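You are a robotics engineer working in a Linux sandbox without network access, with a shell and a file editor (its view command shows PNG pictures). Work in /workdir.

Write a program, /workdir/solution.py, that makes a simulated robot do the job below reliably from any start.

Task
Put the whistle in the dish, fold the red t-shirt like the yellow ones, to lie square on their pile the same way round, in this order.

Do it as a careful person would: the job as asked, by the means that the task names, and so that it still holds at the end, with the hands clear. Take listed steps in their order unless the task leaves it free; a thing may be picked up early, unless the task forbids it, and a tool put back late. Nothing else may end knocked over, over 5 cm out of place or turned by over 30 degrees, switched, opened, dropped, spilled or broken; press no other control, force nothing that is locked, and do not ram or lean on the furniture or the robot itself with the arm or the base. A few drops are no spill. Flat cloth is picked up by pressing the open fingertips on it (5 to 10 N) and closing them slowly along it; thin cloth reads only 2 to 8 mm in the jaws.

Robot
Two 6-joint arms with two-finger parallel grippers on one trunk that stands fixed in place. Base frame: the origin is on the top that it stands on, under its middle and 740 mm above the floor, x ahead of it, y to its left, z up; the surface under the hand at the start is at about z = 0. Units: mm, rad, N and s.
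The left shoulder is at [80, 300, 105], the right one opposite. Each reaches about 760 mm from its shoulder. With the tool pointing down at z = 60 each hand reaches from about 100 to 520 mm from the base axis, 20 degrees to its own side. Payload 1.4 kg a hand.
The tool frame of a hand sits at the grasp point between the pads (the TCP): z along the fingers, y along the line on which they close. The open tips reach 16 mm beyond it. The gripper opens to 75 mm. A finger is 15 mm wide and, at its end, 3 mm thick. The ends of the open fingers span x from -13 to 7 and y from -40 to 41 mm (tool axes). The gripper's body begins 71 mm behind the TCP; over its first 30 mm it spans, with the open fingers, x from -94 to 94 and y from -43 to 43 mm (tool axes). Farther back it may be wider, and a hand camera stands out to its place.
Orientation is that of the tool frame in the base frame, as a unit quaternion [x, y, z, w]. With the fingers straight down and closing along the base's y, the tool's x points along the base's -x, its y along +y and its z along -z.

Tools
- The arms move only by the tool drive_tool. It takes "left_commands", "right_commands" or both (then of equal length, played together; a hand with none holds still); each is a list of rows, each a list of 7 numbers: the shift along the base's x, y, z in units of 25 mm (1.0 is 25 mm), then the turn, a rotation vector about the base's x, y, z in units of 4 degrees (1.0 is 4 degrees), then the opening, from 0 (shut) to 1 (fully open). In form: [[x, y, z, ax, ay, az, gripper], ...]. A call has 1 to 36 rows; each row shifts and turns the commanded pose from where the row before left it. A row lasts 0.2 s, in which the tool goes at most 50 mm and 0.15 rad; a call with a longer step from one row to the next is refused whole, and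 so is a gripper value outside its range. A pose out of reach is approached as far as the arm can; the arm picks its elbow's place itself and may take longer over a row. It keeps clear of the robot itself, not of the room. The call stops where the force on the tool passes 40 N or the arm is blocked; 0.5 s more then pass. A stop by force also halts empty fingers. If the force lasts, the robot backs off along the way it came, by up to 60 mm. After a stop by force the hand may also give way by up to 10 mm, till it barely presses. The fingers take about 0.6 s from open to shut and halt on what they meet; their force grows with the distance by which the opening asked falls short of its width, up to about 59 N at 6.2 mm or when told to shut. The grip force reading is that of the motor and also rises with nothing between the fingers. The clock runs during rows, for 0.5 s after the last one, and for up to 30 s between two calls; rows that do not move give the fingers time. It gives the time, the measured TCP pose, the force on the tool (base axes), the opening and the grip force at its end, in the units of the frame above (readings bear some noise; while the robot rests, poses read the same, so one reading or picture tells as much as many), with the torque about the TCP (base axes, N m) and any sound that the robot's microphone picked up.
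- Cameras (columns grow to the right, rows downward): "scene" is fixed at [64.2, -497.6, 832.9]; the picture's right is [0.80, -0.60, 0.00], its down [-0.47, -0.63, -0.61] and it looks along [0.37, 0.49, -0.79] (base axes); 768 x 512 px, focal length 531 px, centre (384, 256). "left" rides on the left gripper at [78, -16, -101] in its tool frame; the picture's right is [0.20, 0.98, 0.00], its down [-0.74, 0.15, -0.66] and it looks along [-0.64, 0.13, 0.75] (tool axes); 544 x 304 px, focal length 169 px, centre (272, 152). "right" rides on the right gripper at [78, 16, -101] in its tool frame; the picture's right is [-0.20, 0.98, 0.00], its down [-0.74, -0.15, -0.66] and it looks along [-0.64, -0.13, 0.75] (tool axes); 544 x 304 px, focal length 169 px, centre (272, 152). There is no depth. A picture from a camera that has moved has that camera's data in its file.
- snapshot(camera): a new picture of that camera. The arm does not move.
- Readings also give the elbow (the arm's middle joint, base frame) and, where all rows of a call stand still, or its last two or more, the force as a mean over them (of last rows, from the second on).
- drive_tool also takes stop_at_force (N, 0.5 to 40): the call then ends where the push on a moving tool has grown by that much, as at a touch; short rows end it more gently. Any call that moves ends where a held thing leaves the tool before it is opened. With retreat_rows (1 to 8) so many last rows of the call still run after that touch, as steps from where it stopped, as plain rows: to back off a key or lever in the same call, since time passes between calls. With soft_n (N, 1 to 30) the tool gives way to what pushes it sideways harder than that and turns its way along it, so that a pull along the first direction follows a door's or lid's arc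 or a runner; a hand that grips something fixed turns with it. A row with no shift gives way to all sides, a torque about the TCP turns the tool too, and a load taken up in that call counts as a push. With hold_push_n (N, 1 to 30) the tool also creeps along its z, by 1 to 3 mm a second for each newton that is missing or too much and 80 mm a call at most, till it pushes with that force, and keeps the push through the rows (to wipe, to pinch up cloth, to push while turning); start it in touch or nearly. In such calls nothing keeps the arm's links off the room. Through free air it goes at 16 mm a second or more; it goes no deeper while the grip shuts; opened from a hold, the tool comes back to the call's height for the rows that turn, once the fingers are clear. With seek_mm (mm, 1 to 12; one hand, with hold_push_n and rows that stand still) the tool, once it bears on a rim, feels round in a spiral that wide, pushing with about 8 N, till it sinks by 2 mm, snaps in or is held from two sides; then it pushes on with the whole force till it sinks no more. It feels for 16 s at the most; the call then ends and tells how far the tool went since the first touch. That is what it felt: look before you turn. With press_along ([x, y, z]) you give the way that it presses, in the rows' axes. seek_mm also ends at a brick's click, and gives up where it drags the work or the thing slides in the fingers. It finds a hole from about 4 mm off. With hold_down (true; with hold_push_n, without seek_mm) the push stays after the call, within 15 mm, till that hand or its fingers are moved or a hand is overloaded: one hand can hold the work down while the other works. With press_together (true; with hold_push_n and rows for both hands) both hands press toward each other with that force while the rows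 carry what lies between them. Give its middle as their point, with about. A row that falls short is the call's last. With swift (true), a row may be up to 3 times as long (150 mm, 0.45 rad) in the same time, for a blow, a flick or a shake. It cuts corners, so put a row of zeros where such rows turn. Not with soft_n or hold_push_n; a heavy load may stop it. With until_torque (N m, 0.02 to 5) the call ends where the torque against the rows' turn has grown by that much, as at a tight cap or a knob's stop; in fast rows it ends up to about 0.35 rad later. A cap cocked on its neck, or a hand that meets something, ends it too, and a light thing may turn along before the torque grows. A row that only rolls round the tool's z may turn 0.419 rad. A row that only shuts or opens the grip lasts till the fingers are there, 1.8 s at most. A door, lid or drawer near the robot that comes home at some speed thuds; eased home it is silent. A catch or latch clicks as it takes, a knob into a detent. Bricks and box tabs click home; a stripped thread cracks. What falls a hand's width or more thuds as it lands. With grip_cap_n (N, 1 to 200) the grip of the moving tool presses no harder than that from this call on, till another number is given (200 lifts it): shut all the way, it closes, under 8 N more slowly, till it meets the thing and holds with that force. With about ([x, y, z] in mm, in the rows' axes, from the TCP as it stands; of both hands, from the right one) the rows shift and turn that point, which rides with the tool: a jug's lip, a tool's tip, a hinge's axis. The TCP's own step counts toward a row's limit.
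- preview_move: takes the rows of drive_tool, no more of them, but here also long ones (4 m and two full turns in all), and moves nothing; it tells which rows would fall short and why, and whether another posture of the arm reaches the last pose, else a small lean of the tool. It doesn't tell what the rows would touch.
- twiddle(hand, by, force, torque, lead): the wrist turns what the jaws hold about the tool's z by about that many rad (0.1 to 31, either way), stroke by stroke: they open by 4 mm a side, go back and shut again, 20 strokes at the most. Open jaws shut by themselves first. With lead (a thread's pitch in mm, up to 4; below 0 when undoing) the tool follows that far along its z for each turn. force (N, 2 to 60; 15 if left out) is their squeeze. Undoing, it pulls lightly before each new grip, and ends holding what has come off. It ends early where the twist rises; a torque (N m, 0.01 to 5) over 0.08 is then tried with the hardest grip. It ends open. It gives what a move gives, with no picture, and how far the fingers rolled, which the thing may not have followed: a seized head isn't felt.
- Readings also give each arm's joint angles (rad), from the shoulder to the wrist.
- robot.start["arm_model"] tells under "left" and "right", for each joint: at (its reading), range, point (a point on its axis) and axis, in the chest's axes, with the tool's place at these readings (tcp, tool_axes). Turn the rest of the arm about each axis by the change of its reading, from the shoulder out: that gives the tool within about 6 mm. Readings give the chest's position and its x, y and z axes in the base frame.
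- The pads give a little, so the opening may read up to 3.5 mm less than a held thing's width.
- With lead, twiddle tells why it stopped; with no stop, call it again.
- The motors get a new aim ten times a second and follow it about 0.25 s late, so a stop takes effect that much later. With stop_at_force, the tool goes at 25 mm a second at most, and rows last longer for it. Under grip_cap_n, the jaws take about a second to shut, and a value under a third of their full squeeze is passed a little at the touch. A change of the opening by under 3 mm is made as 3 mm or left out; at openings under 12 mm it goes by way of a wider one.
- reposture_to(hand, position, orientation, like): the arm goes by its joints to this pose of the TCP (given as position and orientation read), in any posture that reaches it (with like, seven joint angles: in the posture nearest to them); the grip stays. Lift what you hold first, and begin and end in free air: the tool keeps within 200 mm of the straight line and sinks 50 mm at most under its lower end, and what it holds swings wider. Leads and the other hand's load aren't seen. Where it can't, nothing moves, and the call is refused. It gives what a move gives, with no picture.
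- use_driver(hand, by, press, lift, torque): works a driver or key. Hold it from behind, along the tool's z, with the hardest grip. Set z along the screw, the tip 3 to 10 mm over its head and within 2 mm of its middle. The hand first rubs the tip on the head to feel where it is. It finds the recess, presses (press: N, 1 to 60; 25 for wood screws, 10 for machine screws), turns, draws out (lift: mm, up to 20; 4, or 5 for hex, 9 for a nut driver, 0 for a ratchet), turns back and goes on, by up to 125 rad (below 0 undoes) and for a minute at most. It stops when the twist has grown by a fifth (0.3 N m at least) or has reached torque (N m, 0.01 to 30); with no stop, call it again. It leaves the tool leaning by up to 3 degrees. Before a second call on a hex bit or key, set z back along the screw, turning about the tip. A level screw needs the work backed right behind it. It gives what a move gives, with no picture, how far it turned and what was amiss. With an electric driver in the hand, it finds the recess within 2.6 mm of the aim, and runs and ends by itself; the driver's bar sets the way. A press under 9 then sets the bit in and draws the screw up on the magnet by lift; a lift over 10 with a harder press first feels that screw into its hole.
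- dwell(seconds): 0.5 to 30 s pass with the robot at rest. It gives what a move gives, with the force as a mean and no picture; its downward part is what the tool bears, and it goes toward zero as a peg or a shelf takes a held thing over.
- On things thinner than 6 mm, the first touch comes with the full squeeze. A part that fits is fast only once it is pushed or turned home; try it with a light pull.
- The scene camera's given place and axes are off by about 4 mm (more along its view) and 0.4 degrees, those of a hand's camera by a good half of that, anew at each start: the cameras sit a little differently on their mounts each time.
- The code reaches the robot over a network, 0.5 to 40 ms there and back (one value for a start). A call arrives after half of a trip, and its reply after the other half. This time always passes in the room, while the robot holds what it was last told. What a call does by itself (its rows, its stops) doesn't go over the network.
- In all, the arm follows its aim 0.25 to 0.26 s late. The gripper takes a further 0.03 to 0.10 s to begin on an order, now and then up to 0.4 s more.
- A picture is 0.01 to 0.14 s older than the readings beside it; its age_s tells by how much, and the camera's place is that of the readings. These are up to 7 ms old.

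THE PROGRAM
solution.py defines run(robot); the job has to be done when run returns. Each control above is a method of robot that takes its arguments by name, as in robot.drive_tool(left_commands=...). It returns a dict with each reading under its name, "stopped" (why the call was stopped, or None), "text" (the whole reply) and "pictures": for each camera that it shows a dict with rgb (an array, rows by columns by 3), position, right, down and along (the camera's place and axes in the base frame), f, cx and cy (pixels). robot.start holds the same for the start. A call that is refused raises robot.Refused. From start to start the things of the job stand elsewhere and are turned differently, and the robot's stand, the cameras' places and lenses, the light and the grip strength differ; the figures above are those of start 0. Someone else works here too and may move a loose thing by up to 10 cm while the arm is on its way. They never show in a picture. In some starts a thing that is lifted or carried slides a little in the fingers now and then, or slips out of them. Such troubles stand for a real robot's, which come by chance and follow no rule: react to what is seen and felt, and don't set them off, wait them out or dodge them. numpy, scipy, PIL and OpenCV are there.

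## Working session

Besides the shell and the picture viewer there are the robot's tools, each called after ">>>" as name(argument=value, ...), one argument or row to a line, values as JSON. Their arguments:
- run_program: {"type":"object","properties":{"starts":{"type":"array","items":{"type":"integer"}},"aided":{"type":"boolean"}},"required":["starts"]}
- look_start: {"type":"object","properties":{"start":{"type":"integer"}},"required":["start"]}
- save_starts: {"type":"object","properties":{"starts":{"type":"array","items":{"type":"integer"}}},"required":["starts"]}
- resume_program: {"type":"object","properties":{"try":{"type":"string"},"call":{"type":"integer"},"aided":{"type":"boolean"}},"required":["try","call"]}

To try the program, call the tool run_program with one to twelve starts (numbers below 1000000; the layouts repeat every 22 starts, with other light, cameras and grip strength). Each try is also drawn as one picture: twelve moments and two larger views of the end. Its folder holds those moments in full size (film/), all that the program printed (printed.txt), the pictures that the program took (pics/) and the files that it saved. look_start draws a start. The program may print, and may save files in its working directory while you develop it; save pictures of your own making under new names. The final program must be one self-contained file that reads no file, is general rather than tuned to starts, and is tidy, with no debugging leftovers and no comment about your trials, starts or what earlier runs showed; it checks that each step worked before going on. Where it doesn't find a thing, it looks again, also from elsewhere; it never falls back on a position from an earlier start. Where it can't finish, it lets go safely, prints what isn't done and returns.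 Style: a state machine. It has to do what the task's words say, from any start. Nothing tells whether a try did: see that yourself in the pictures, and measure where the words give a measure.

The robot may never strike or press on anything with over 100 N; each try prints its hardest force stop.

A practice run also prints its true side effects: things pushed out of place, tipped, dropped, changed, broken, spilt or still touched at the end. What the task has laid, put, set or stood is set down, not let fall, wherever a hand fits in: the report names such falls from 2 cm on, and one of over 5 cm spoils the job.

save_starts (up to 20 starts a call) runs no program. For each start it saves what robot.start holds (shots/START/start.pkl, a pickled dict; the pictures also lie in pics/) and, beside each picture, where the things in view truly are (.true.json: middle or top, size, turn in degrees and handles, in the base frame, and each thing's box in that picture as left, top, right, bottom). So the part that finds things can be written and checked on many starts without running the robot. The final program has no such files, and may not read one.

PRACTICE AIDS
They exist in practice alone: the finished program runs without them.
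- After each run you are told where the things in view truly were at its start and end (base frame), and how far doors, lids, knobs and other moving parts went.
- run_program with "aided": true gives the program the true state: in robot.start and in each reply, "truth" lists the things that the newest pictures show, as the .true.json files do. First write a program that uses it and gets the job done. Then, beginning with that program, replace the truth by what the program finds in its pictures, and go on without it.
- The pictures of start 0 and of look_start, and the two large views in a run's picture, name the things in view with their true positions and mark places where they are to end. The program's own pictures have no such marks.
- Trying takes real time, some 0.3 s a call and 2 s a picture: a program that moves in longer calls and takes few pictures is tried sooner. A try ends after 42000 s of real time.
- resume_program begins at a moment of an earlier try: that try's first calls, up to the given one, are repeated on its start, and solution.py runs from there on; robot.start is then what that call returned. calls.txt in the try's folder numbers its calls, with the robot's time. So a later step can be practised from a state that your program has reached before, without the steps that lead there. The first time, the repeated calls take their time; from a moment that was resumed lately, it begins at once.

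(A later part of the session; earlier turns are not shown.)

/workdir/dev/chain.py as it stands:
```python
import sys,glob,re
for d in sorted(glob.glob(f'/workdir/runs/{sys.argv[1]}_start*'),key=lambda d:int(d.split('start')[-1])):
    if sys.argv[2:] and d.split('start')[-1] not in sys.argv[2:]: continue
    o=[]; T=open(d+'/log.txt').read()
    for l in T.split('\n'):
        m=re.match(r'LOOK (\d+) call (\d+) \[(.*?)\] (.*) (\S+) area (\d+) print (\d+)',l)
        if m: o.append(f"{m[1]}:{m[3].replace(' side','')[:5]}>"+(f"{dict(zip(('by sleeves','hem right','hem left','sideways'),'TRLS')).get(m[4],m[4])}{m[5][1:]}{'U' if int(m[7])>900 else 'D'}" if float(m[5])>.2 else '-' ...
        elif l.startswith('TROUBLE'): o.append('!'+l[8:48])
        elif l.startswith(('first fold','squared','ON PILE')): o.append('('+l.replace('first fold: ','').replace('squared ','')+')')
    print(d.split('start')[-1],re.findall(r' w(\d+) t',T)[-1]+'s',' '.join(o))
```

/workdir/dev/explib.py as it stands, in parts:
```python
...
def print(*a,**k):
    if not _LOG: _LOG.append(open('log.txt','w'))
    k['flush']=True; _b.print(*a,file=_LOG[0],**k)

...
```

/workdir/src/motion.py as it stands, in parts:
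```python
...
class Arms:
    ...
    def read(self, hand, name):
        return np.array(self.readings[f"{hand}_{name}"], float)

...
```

View /workdir/dev/m0.png

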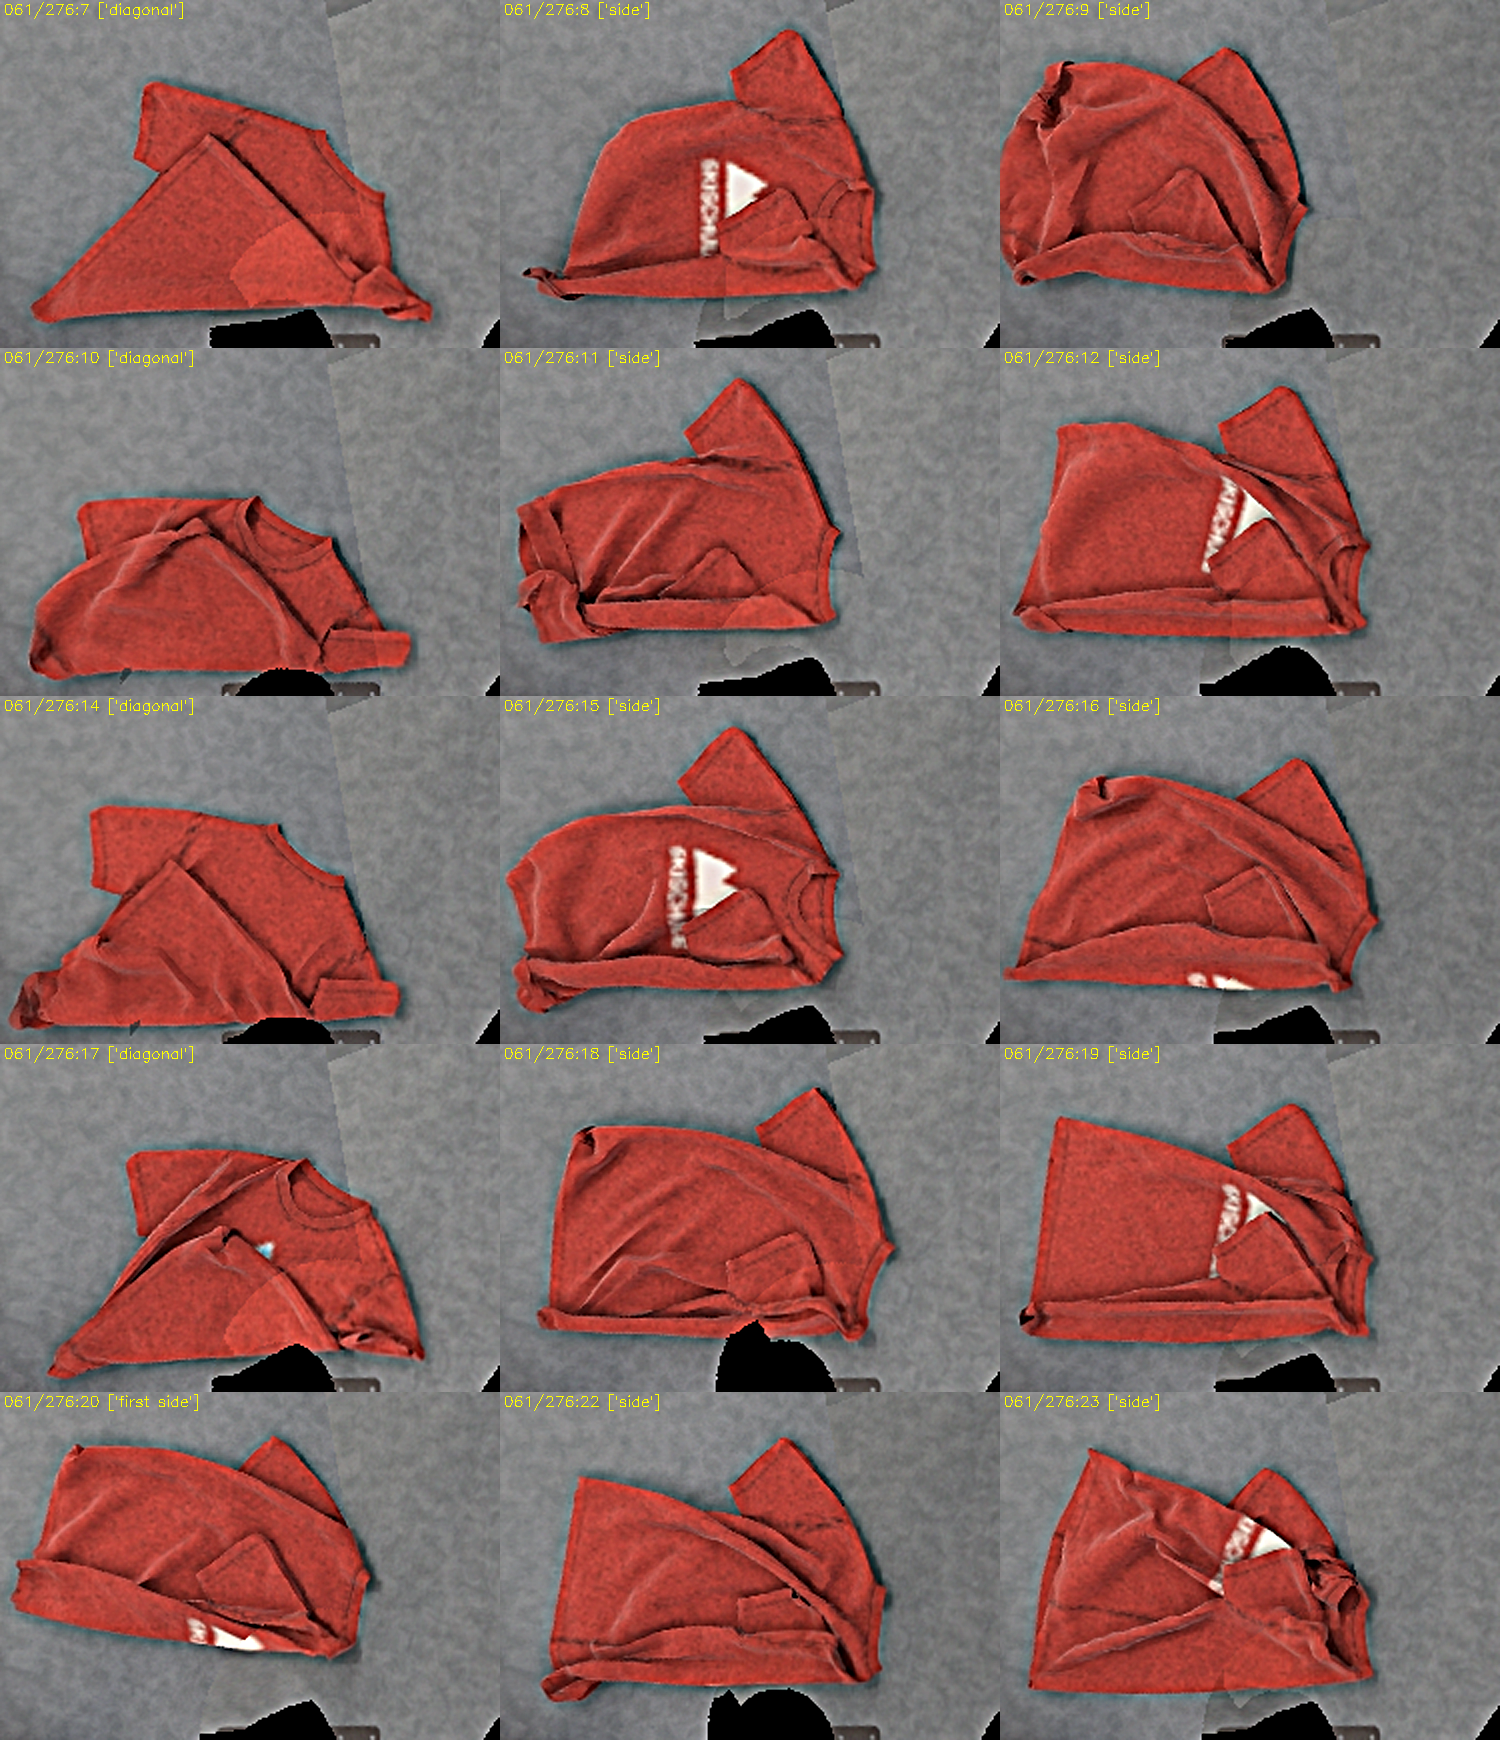

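```bash
cd /workdir; python3 dev/chain.py 057 > /tmp/c.txt; for r in 059 060 061; do python3 dev/chain.py $r >> /tmp/c.txt; done; python3 - <<'E'
import re,collections
T=open('/tmp/c.txt').read().split('\n'); R=collections.defaultdict(list)
for l in T:
    S=re.findall(r'\d+:(\w*)>(\S+)',l)
    for (a,x),(b,y) in zip(S,S[1:]):
        if x[0]=='S' and a!='first': R[(b,x[-1])].append((x[1:4],y))
        if x[0]=='L' and b=='side': R[('L-side','')].append((x[1:4],y))
for k,v in R.items(): print(k,' '.join(f'{a}>{b}' for a,b in sorted(v)),'\n')
E
```

```text
('L-side', '') .32>L.44U .43>L.35D .43>L.39D .43>S.59D .43>S.83D .45>- .47>S.42U .47>S.82U .48>L.45D .48>S.38U .50>- .51>L.60U .51>S.70D .52>- .55>S.53D .55>S.89U .56>S.35U .56>S.68D .57>S.61D .58>S.73D .60>S.76D .61>S.64U .63>S.62D .63>S.69D .63>S.84D .65>S.86D .66>S.54U .66>S.57U .66>S.85D .67>S.82D .67>S.83D .67>S.85U .67>S.88U .68>S.84U .69>S.79D .69>S.82D .69>S.83U .70>S.87D .71>S.81U .71>S.86U .73>S.67U .73>S.78D .73>S.89D .74>S.81U .74>S.82U .74>S.83U .74>S.85D .74>S.87D .74>S.87U .75>S.38D .75>S.84D .75>S.89U .76>S.58U .76>S.81D .76>S.83U .76>S.83U .76>S.84U .76>S.86U .76>S.89U .76>S.90U .77>S.58U .77>S.69D .77>S.81U .77>S.82U .77>S.82U .77>S.83D .77>S.84D .77>S.84U .77>S.85D .77>S.87D .78>S.65U .78>S.84D .78>S.87U .78>S.88U .79>S.73U .79>S.82U .79>S.88U .79>S.88U .79>S.89D .80>S.83D .80>S.86D .81>S.76D .81>S.82D .81>S.83D .81>S.88U .82>S.81D .82>S.81U .82>S.81U .82>S.83D .82>S.84D .83>S.69U .83>S.83U .83>S.84U .83>S.87D .84>S.80D .84>S.86D .84>S.88U .85>S.32U .85>S.77U .85>S.77U .85>S.79U .85>S.83D .85>S.85D .85>S.85U .85>S.87D .86>S.69U .86>S.76D .86>S.83D .86>S.85U .87>S.76U .87>S.80U .87>S.85U .88>S.84U .88>S.85U .89>S.71U .89>S.82D .89>S.82U .89>S.84U .90>S.86D .90>S.88D 

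('side', 'D') .35>R.80U .40>R.72D .53>S.82U .55>S.41D .59>S.84D .61>S.65U .62>S.75U .68>S.67U .69>S.38U .70>S.72D .72>S.74U .73>S.63D .76>S.73U .76>S.85U .78>S.85U .79>S.89U .80>S.84D .81>S.70U .81>S.86U .81>S.89U .82>S.67U .82>S.80U .82>S.88D .82>S.88U .83>S.74D .83>S.77U .83>S.78U .83>S.82D .83>S.84D .83>S.84U .83>S.86D .83>S.86U .83>S.86U .84>S.69U .84>S.83D .84>S.83D .84>S.85U .84>S.88U .84>S.90U .85>S.82U .85>S.84U .85>S.87U .85>S.88D .86>S.69U .86>S.83U .86>S.87U .86>S.87U .87>S.79U .87>S.84D .87>S.84D .87>S.85U .87>S.86U .87>S.87D .88>S.79U .89>S.87D .89>S.88U 

('first', 'U') .73>S.49D .77>S.58D .78>S.74D .79>S.60D .79>S.82D .80>S.74D .80>S.80D .81>S.73D .81>S.75D .81>S.75D .81>S.76D .81>S.82D .82>S.53D .82>S.78D .82>S.80D .82>S.82D .82>S.82D .82>S.82D .82>S.84D .82>S.84D .83>S.69D .83>S.70D .83>S.77D .83>S.80D .83>S.83D .84>S.58D .84>S.75D .84>S.75D .84>S.76D .84>S.79D .84>S.79D .84>S.81D .84>S.82D .85>S.63D .85>S.74D .85>S.77D .85>S.81D .85>S.83D .85>S.84D .85>S.85D .85>S.85D .85>S.85D .86>S.86D .86>S.86D .86>S.87D .86>S.87D .86>S.87D .86>S.88D .87>S.83D .87>S.83D .87>S.84D .87>S.85D .88>- .88>S.81D .88>S.83D .88>S.83D .88>S.84D .88>S.84D .88>S.85D .88>S.85D .88>S.85D .89>S.80D .89>S.85D .89>S.85D .89>S.86D .89>S.86D .90>S.83D .90>S.85D 

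('diago', 'U') .62>L.43D .64>L.75D .65>L.66D .67>L.81D .67>L.89D .69>L.83D .69>L.85D .69>L.87D .70>L.76D .71>L.78D .71>L.85D .73>L.77D .74>L.84D .77>L.74D .77>L.87D .79>L.88D 

('first', 'D') .82>S.85D .83>S.79D .83>S.83D .84>S.80D .84>S.84D .84>S.88D .86>S.68D .87>S.85D .87>S.85D .88>S.79D .88>S.85D 

('drag', 'D') .38>- .41>- .41>- .41>R.32D 

('diago', 'D') .55>L.63D .58>L.66D .62>L.81D .63>L.63D .72>L.74D .74>L.82D .76>L.55D 

('side', 'U') .54>S.64D .57>S.58D .58>S.55D .58>S.58D .65>S.62D .67>S.81D .69>S.82D .73>S.87D .75>S.71U .76>S.83D 

('drag', 'U') .32>- .35>- .38>- .38>L.26D 
```

```bash
cd /workdir; ls; ls src dev; wc -l src/*; cat dev/mk.sh; sed -n 1,340p src/job.py
```

```text
dev
pics
runs
shots
solution.py
src
start0
dev:
armmodel.py
ba.py
ba2.py
ba3.py
balls.pkl
bite.py
blank.py
brief.sh
chain.py
coll.py
costmap.py
costmap2.py
cover.py
draw.py
drg.py
drg2.py
ed.py
exp2.py
exp3.py
exp4.py
exp5.py
exp5lib.py
exp6.py
exp7.py
exp7lib.py
exp8.py
exp9.py
explib.py
firsts.py
fit2.py
fit3.py
fitcaps.py
full.py
gaps.py
gaps2.py
gauge.py
grips.py
halfs.py
hang.py
hov.py
hov2.py
job_038.py
job_039.py
late.py
lib.py
lk.py
looks.py
m0.png
m1.png
m3.sh
mk.sh
mock.py
montage.py
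off.py
old
over.py
overlay.py
peeks.py
picno.py
piles.py
pk.py
pv.py
rel.py
replay.py
res.py
res.sh
rlean.py
sec2.py
secd.py
see.sh
show.py
side.py
skew.py
smooth.py
snaps.py
splay.py
stackpics.py
stk.py
stk2.py
story.py
t_fit.py
t_reg.py
tops.py
trace.py
tru.py
tsize.py
unreg.py
util.py
views.py
views2.py
views3.py
views4.py
widths.py
wset.py
wtest.py
yel.py
z.png

src:
base.py
job.py
motion.py
plan.py
shirt.py
things.py
vision.py
  141 src/base.py
  674 src/job.py
  175 src/motion.py
  231 src/plan.py
  220 src/shirt.py
   61 src/things.py
  227 src/vision.py
 1729 total
#!/bin/bash
cd /workdir; cat src/base.py src/plan.py src/motion.py src/vision.py src/things.py src/shirt.py src/job.py dev/armmodel.py dev/trace.py "$@" > solution.py


MOST_SECONDS, MOST_STATES, MOST_FAILURES = 39000, 400, 10
FIRST_DEMAND = 0.82  # the flaw that passes at the first attempt; each further one may be a little worse, up to 1
FOLD_U = 84.0  # from the shirt's middle to a side fold
MISSES = Grid((-40, -40), (41, 41), 2.5).points.reshape(-1, 3)

# A way to hang the shirt from two spots and lay it out again. length: between the hands, at most;
# drop: how far it hangs down; flap: what the left hand turns over at the end.
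Lay = namedtuple("Lay", "name spots length drop flap", defaults=(0,))


def pair(left, right):
    return {"left": left, "right": right}


def mirrored(point, origin, normal):
    return point - 2 * normal * ((point - origin) @ normal)


class Job:
    """The state machine. Each state is a method that returns the name of the next one."""

    def __init__(self, robot):
        self.robot = robot
        self.arms = Arms(robot)
        self.plan = self.arms.plan
        self.eyes = Eyes(self.arms)
        self.pile = self.dish = self.whistle = self.held = self.cloth = self.fit = self.choice = None
        self.front = 0.0
        self.history = []
        self.began, self.states, self.failures = time.time(), 0, 0
        self.whistle_done = self.shirt_done = False

    def run(self):
        state = "survey"
        while state != "done" and self.spent() < 1 and self.failures <= MOST_FAILURES:
            self.states += 1
            log("STATE", state)
            try:
                state = getattr(self, state)()
            except (Stuck, self.robot.Refused) as trouble:
                log("TROUBLE", trouble, where())
                self.failures += 1
                state = self.recover()
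        self.let_go()
        with contextlib.suppress(Stuck, self.robot.Refused):
            self.arms.travel({h: self.arms.parked(h) for h in HANDS})
        if not self.whistle_done:
            print("Not done: the whistle is not in the dish.")
        if not self.shirt_done:
            print("Not done: the red t-shirt does not lie neatly folded on the pile.")

    def spent(self):
        """The share of its time and steps that the job has used."""
        return max((time.time() - self.began) / MOST_SECONDS, self.states / MOST_STATES)

    def recover(self):
        if self.held and self.arms.width("left") > 10 and self.failures < 6:
            return "place_whistle"
        self.let_go()
        return "inspect" if self.whistle_done else "find_whistle" if self.pile else "survey"

    # ---- Looking

    def look(self, lookout=0):
        self.arms.travel({h: self.arms.parked(h, lookout)._replace(grip=0.0 if h == "left" and self.held else 0.3) for h in HANDS})
        pictures = []
        for camera in ("scene",) + HANDS:
            pictures.append(self.eyes.picture(camera))
            self.eyes.learn(pictures[-1])
        return pictures

    def look_at_pile(self):
        """Pictures from straight over two opposite corners of the pile, where its height does not shift its edges."""
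        arms, pictures = self.arms, []
        for lookout, corner in zip((1, 2), self.pile.corners()[::2]):
            axes = arms.parked("left", lookout).axes
            goal = pair(Pose(at_height(corner, 460) - axes @ LEFT_CAMERA, axes, 0.3), arms.parked("right"))
            arms.travel(*self.plan.track(goal, [goal]))
            pictures.append(self.eyes.picture("left"))
        return pictures

    def table(self):
        return TABLE.points[..., 0] < self.front - 12

    def free_table(self):
        """The table beside the pile, as far as the left hand reaches."""
        return self.table() & ~self.pile.holds(TABLE.points, 16) & (norm(TABLE.points - self.plan.kin["left"].base) < 700)

    def around(self, thing):
        return self.free_table() & (norm(TABLE.points - thing.centre) < 190)

    def search(self, find, area, pictures):
        """Find a thing, with more pictures from other places where need be."""
        thing = find(pictures, area) or find(pictures[1:], area)
        for lookout in (3, 2, 0):
            if thing is None:
                more = self.look(lookout)
                pictures = pictures + more
                thing = find(pictures, area) or find(more, area) or find(more[1:], area)
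        if thing is None:
            raise Stuck("a thing is not in sight")
        return thing

    def keep_off(self):
        self.plan.blocks = [self.pile._replace(half=self.pile.half + 12, top=PILE_TOP + 5), self.dish]

    def left_limit(self):
        """How far to the left the shirt may be spread."""
        return min(self.pile.corners()[:, 1].min() - 45, self.dish.corners()[:, 1].min() - 25, 60)

    def fold_limit(self):
        """How far to the left an edge may lie for both hands to take it, one behind the other."""
        rear, front = self.pile.corners()[2:, 1]
        return min(rear - 52, front - 82)

    def survey(self):
        self.eyes.learn(self.eyes.picture("scene"))
        pictures = self.look(0) + self.look(1)
        self.front = front_edge(pictures)
        self.pile = self.search(find_pile, self.table(), pictures)
        log("pile", self.pile, "front", self.front, variant(self))
        return "find_whistle"

    # ---- Moving

    def reading(self, hand, point):
        """What the hand's position reads when it truly is at this point."""
        return point - self.eyes.error(hand, point)

    def stop(self, points, azimuths, leans=None, room=0):
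        """Poses with the shut fingertips at these points."""
        tips = {h: self.plan.within_reach(h, self.reading(h, p), room) for h, p in points.items()}
        return {h: Pose.from_tip(p, self.plan.easy(h, p, azimuths[h], (leans or {}).get(h, 0)), 0.0) for h, p in tips.items()}

    def hover_and_look(self, poses, height, blind=()):
        """A picture from each hand over its pose. One that sees too little of the table takes its bearings from higher up."""
        self.arms.hover(poses, height)
        pictures = {h: self.eyes.picture(h) for h in poses if h not in blind}
        if lost := [h for h, picture in pictures.items() if picture.trust < 1]:
            for higher in (70, 0):
                self.arms.hover(poses, height + higher, 0)
                pictures.update({h: self.eyes.picture(h) for h in lost})
                log("  higher", higher, lost, [p.trust for p in pictures.values()])
        return pictures

    def rehearse(self, poses):
        """Hover over poses that the hands are to reach later, to see how far off their readings are there."""
        self.hover_and_look({h: p._replace(grip=0.3) for h, p in poses.items()}, 45)
        log("  rehearse", [self.eyes.error(h, p.position) for h, p in poses.items()])

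    def lower(self, hands):
        """Bring what these hands hold down to the table, clear of the pile and the dish."""
        start = {h: self.arms.aim[h] for h in hands}
        points = {h: at_height(self.whistle.centre, 6) if self.held else at_height(p.tip, 25) for h, p in start.items()}
        if not self.held:
            shift = Y * max(max(p[1] for p in points.values()) - self.left_limit() + 60, 0)
            points = {h: p - shift for h, p in points.items()}
        azimuths = {h: self.arms.joints(h)[0] - self.arms.joints(h)[5] for h in hands}
        above = {h: at_height(p, max(start[h].tip[2] * 0.8, 100)) for h, p in points.items()}
        self.arms.move(*self.plan.track(start, [self.stop(above, azimuths), self.stop(points, azimuths)]), by_joints=True)

    def height(self, hand):
        """How far the fingertips are over the table or the pile."""
        tip = self.arms.aim[hand].tip
        return tip[2] - (PILE_TOP if self.pile and self.pile.holds(tip, 20) else 0)

    def let_go(self):
        """Lower what the hands may hold, open them and lift them clear."""
        arms = self.arms
        for hands in (HANDS, ["right"], ["left"]):
            arms.settle(hands)
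            holding = [h for h in hands if arms.grip[h] == 0 and arms.width(h) > 1 and self.height(h) > 75]
            with contextlib.suppress(Stuck, self.robot.Refused):
                if holding:
                    self.lower(holding)
            busy = [h for h in hands if arms.grip[h] == 0 or self.height(h) < 65]
            with contextlib.suppress(Stuck, self.robot.Refused):
                if busy:
                    arms.release(busy, 0.45)
        with contextlib.suppress(Stuck, self.robot.Refused):
            arms.part()
        self.held = None

    # ---- The whistle

    def astride(self, point, thing):
        return self.plan.astride("left", point, thing.yaw, self.arms.pose("left").axes, self.held and self.held.axes)

    def close_look(self, find, thing, grip, distance):
        """Hover by a thing with the left hand until its camera shows the thing where it was expected."""
        for _ in range(4):
            point = self.reading("left", thing.centre) + 24 * UP
            axes = self.astride(point, thing)
            self.arms.hover({"left": Pose(point - axes @ vec(18, 0, distance), axes, grip)}, 0, 50)
            area, pictures = self.around(thing), [self.eyes.picture("left")]
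            found = find(pictures, area) or find(pictures + [self.eyes.picture("scene")], area)
            log("close", thing, found)
            if found and norm(found.centre - thing.centre) < 25 and abs(wrap(found.yaw - thing.yaw, np.pi)) < 0.35:
                return found
            before, thing = thing, found or self.search(find, self.free_table(), self.look(1))
            if not found and norm(thing.centre - before.centre) < 12:
                return thing
        raise Stuck("a thing does not stay put")

    def touch_down(self, thing, z, grip):
        """Lower the left hand over a thing to this height, and on until it touches."""
        arms = self.arms
        point = thing.centre - self.eyes.error("left", arms.pose("left").position) + z * UP
        pose = Pose(point, self.astride(point, thing), grip)
        arms.hover({"left": pose}, 42, 50)
        arms.move({"left": pose._replace(position=point + 24 * UP)}, pace=(10, 0.14))
        arms.arrive({"left": arms.aim["left"]})
        arms.move({"left": arms.aim["left"]._replace(position=arms.aim["left"].position - 19 * UP)}, pace=(10, 0.14))
        arms.play([{"left": arms.aim["left"]}] * 7, hold_push_n=3, press_along=[0, 0, -1])
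        arms.settle(["left"], 6.0)

    def find_whistle(self):
        pictures = self.look(1)
        self.dish = self.search(find_dish, self.free_table(), pictures)
        self.whistle = self.search(find_whistle, self.free_table(), pictures)
        self.keep_off()
        log("whistle", self.whistle, "dish", self.dish)
        self.whistle_done = self.dish.holds(self.whistle.centre, -14)
        if not self.whistle_done:
            return "pick_whistle"
        self.failures = 0
        return "done" if self.shirt_done else "inspect"

    def pick_whistle(self):
        arms = self.arms
        self.whistle = self.close_look(find_whistle, self.whistle, 0.78, 95)
        self.touch_down(self.whistle, 16, 0.78)
        arms.move(arms.shifted(["left"], 3 * UP))
        arms.play([{"left": arms.aim["left"]._replace(grip=0.0)}], grip_cap_n=20)
        if not 10 < arms.width("left") < 30:
            arms.release(["left"], 0.65)
            raise Stuck("the whistle is not in the jaws")
        self.held = arms.pose("left")
        arms.move(arms.shifted(["left"], 35 * UP), pace=(20, 0.14))
        return "place_whistle"

    def place_whistle(self):
        self.dish = self.close_look(find_dish, self.dish, 0.0, 150)
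        self.arms.check_hold(["left"])
        self.touch_down(self.dish, self.held.position[2] + 4, 0.0)
        self.held = None
        self.arms.release(["left"], 0.42)
        return "find_whistle"

    # ---- Spreading the shirt

    def inspect(self):
        """Look at the shirt and choose the next step."""
        last = self.history[-1] if self.history and self.failures < 3 else None
        pictures = self.look(0)
        self.cloth = Cloth(View(pictures, 6))
        for lookout in (1, 2):
            if self.cloth.hidden > (0.02 if last in ("first side", "second side", "half") else 0.08):
                pictures += self.look(lookout)
                self.cloth = Cloth(View(pictures, 6))
        stacked = self.pile.holds(self.cloth.centre, 40)
        if stacked:
            self.cloth = Cloth(View(pictures, PILE_TOP + 15))
        else:
            self.pile = find_pile(pictures, self.table()) or self.pile
        self.dish = find_dish(pictures, self.around(self.dish)) or self.dish
        self.keep_off()
        self.fit = max((Fit(self.cloth, shape) for shape in SHAPES), key=lambda fit: fit.score)
        dump(self, pictures)
        if last == "half" and stacked:
            self.did("stack")
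            return "check_pile"
        if last in ("second side", "half") and self.squared(214, 22, 205):
            return "stack"
        if last in ("first side", "second side") and self.squared(425, 30, 203):
            return "fold_in_half"
        if last == "first side" and self.half_folded():
            return "fold_second_side"
        for self.choice in self.lays(last):
            if self.can_lay(self.choice):
                return "lay"
        return "drag_out"

    def did(self, name):
        self.history.append(name)
        self.failures = 0
        return "inspect"

    def spot(self, edge, inward=None, depth=27, **how):
        inward = self.cloth.inward(edge) if inward is None else inward
        return Spot.edge(edge + (depth + 4 * (self.failures % 3)) * inward, bearing(inward), **how)

    def corner(self, place, outward):
        """The spot for the cloth's corner near a place of the fitted shape."""
        return self.spot(self.cloth.extreme(self.fit.rotation @ unit((*outward, 0)), self.fit.place(vec(*place, 0))))

    def edge(self, place):
        return self.spot(self.cloth.nearest_edge(self.fit.place(vec(*place, 0))))

    def hem_corner(self):
        """The spot for the far hem corner, taken from the side."""
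        return self.spot(self.cloth.nearest_edge(self.fit.place(vec(150, -24, 0))), -self.fit.rotation[:, 0], 24,
                         play=0.3, tilt=0.08)

    def lays(self, last):
        """Ways to go on from how the shirt lies, the best first."""
        fit, cloth = self.fit, self.cloth
        shape = fit.shape if fit.score > (0.25 if last == "sleeves" else 0.42) and last else None
        twice = self.history[-2:] == [last] * 2
        if shape is SIDEWAYS and cloth.face_up and fit.score > 0.8 - 0.03 * self.history[-10:].count("diagonal"):
            hem, shoulder = self.hem_corner(), Spot.pinch(fit.place(vec(FOLD_U, -378, 0)), bearing(fit.rotation[:, 0]), 0.3)
            yield Lay("first side", pair(hem, shoulder), (hem.point - shoulder.point) @ fit.rotation[:, 1] + 2, 340, 132)
        if shape is SIDEWAYS and ("diagonal" in self.history[-2:] if cloth.face_up else fit.score > 0.77 or not twice):
            for place in ((82, -412), (110, -397)):
                yield Lay("side", pair(self.corner((150, 0), (1, 1)), self.edge(place)), 385, 350)
        if shape is SIDEWAYS:
            yield Lay("diagonal", pair(self.corner((-125, 0), (-1, 1)), self.corner((248, -310), (1, -0.2))), 480, 295)
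        if shape is HEM_LEFT:
            for place in ((268, -295), (255, -325), (240, -355)):
                yield Lay("side", pair(self.corner((0, 0), (-0.3, 1)), self.edge(place)), 390, 345)
        if shape is BY_SLEEVES:
            yield Lay("diagonal", pair(self.corner((335, 150), (1, 1)), self.corner((0, -238), (-0.2, -1))), 480, 295)
        if last == "ends" or (shape is HEM_RIGHT and last != "sleeves"):
            tips = cloth.extreme(unit((-0.4, 1, 0))), cloth.extreme(unit((1, -0.3 if shape is HEM_RIGHT else 0.25, 0)))
            if norm(tips[0] - tips[1]) > 300:
                yield Lay("sleeves", pair(*map(self.spot, tips)), 480, 355)
        if last == "drag":
            tips = cloth.ends()
            if norm(tips[0] - tips[1]) > (410 if twice else 450):
                yield Lay("ends", pair(*map(self.spot, tips)), 480, 330)

    def lay_tops(self, lay, length, x):
        """Where the hands hold the shirt so that it hangs free and straight."""
        y = min(self.left_limit() - 30, self.fold_limit() - 16 if lay.flap else np.inf)
        return pair(vec(x, y, lay.drop + 52 + 0.44 * lay.flap), vec(x, y - length, lay.drop + 52))

    def lay_line(self, lay, length):
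        """Where the hands begin to draw the hanging shirt in, and where they come down.
```

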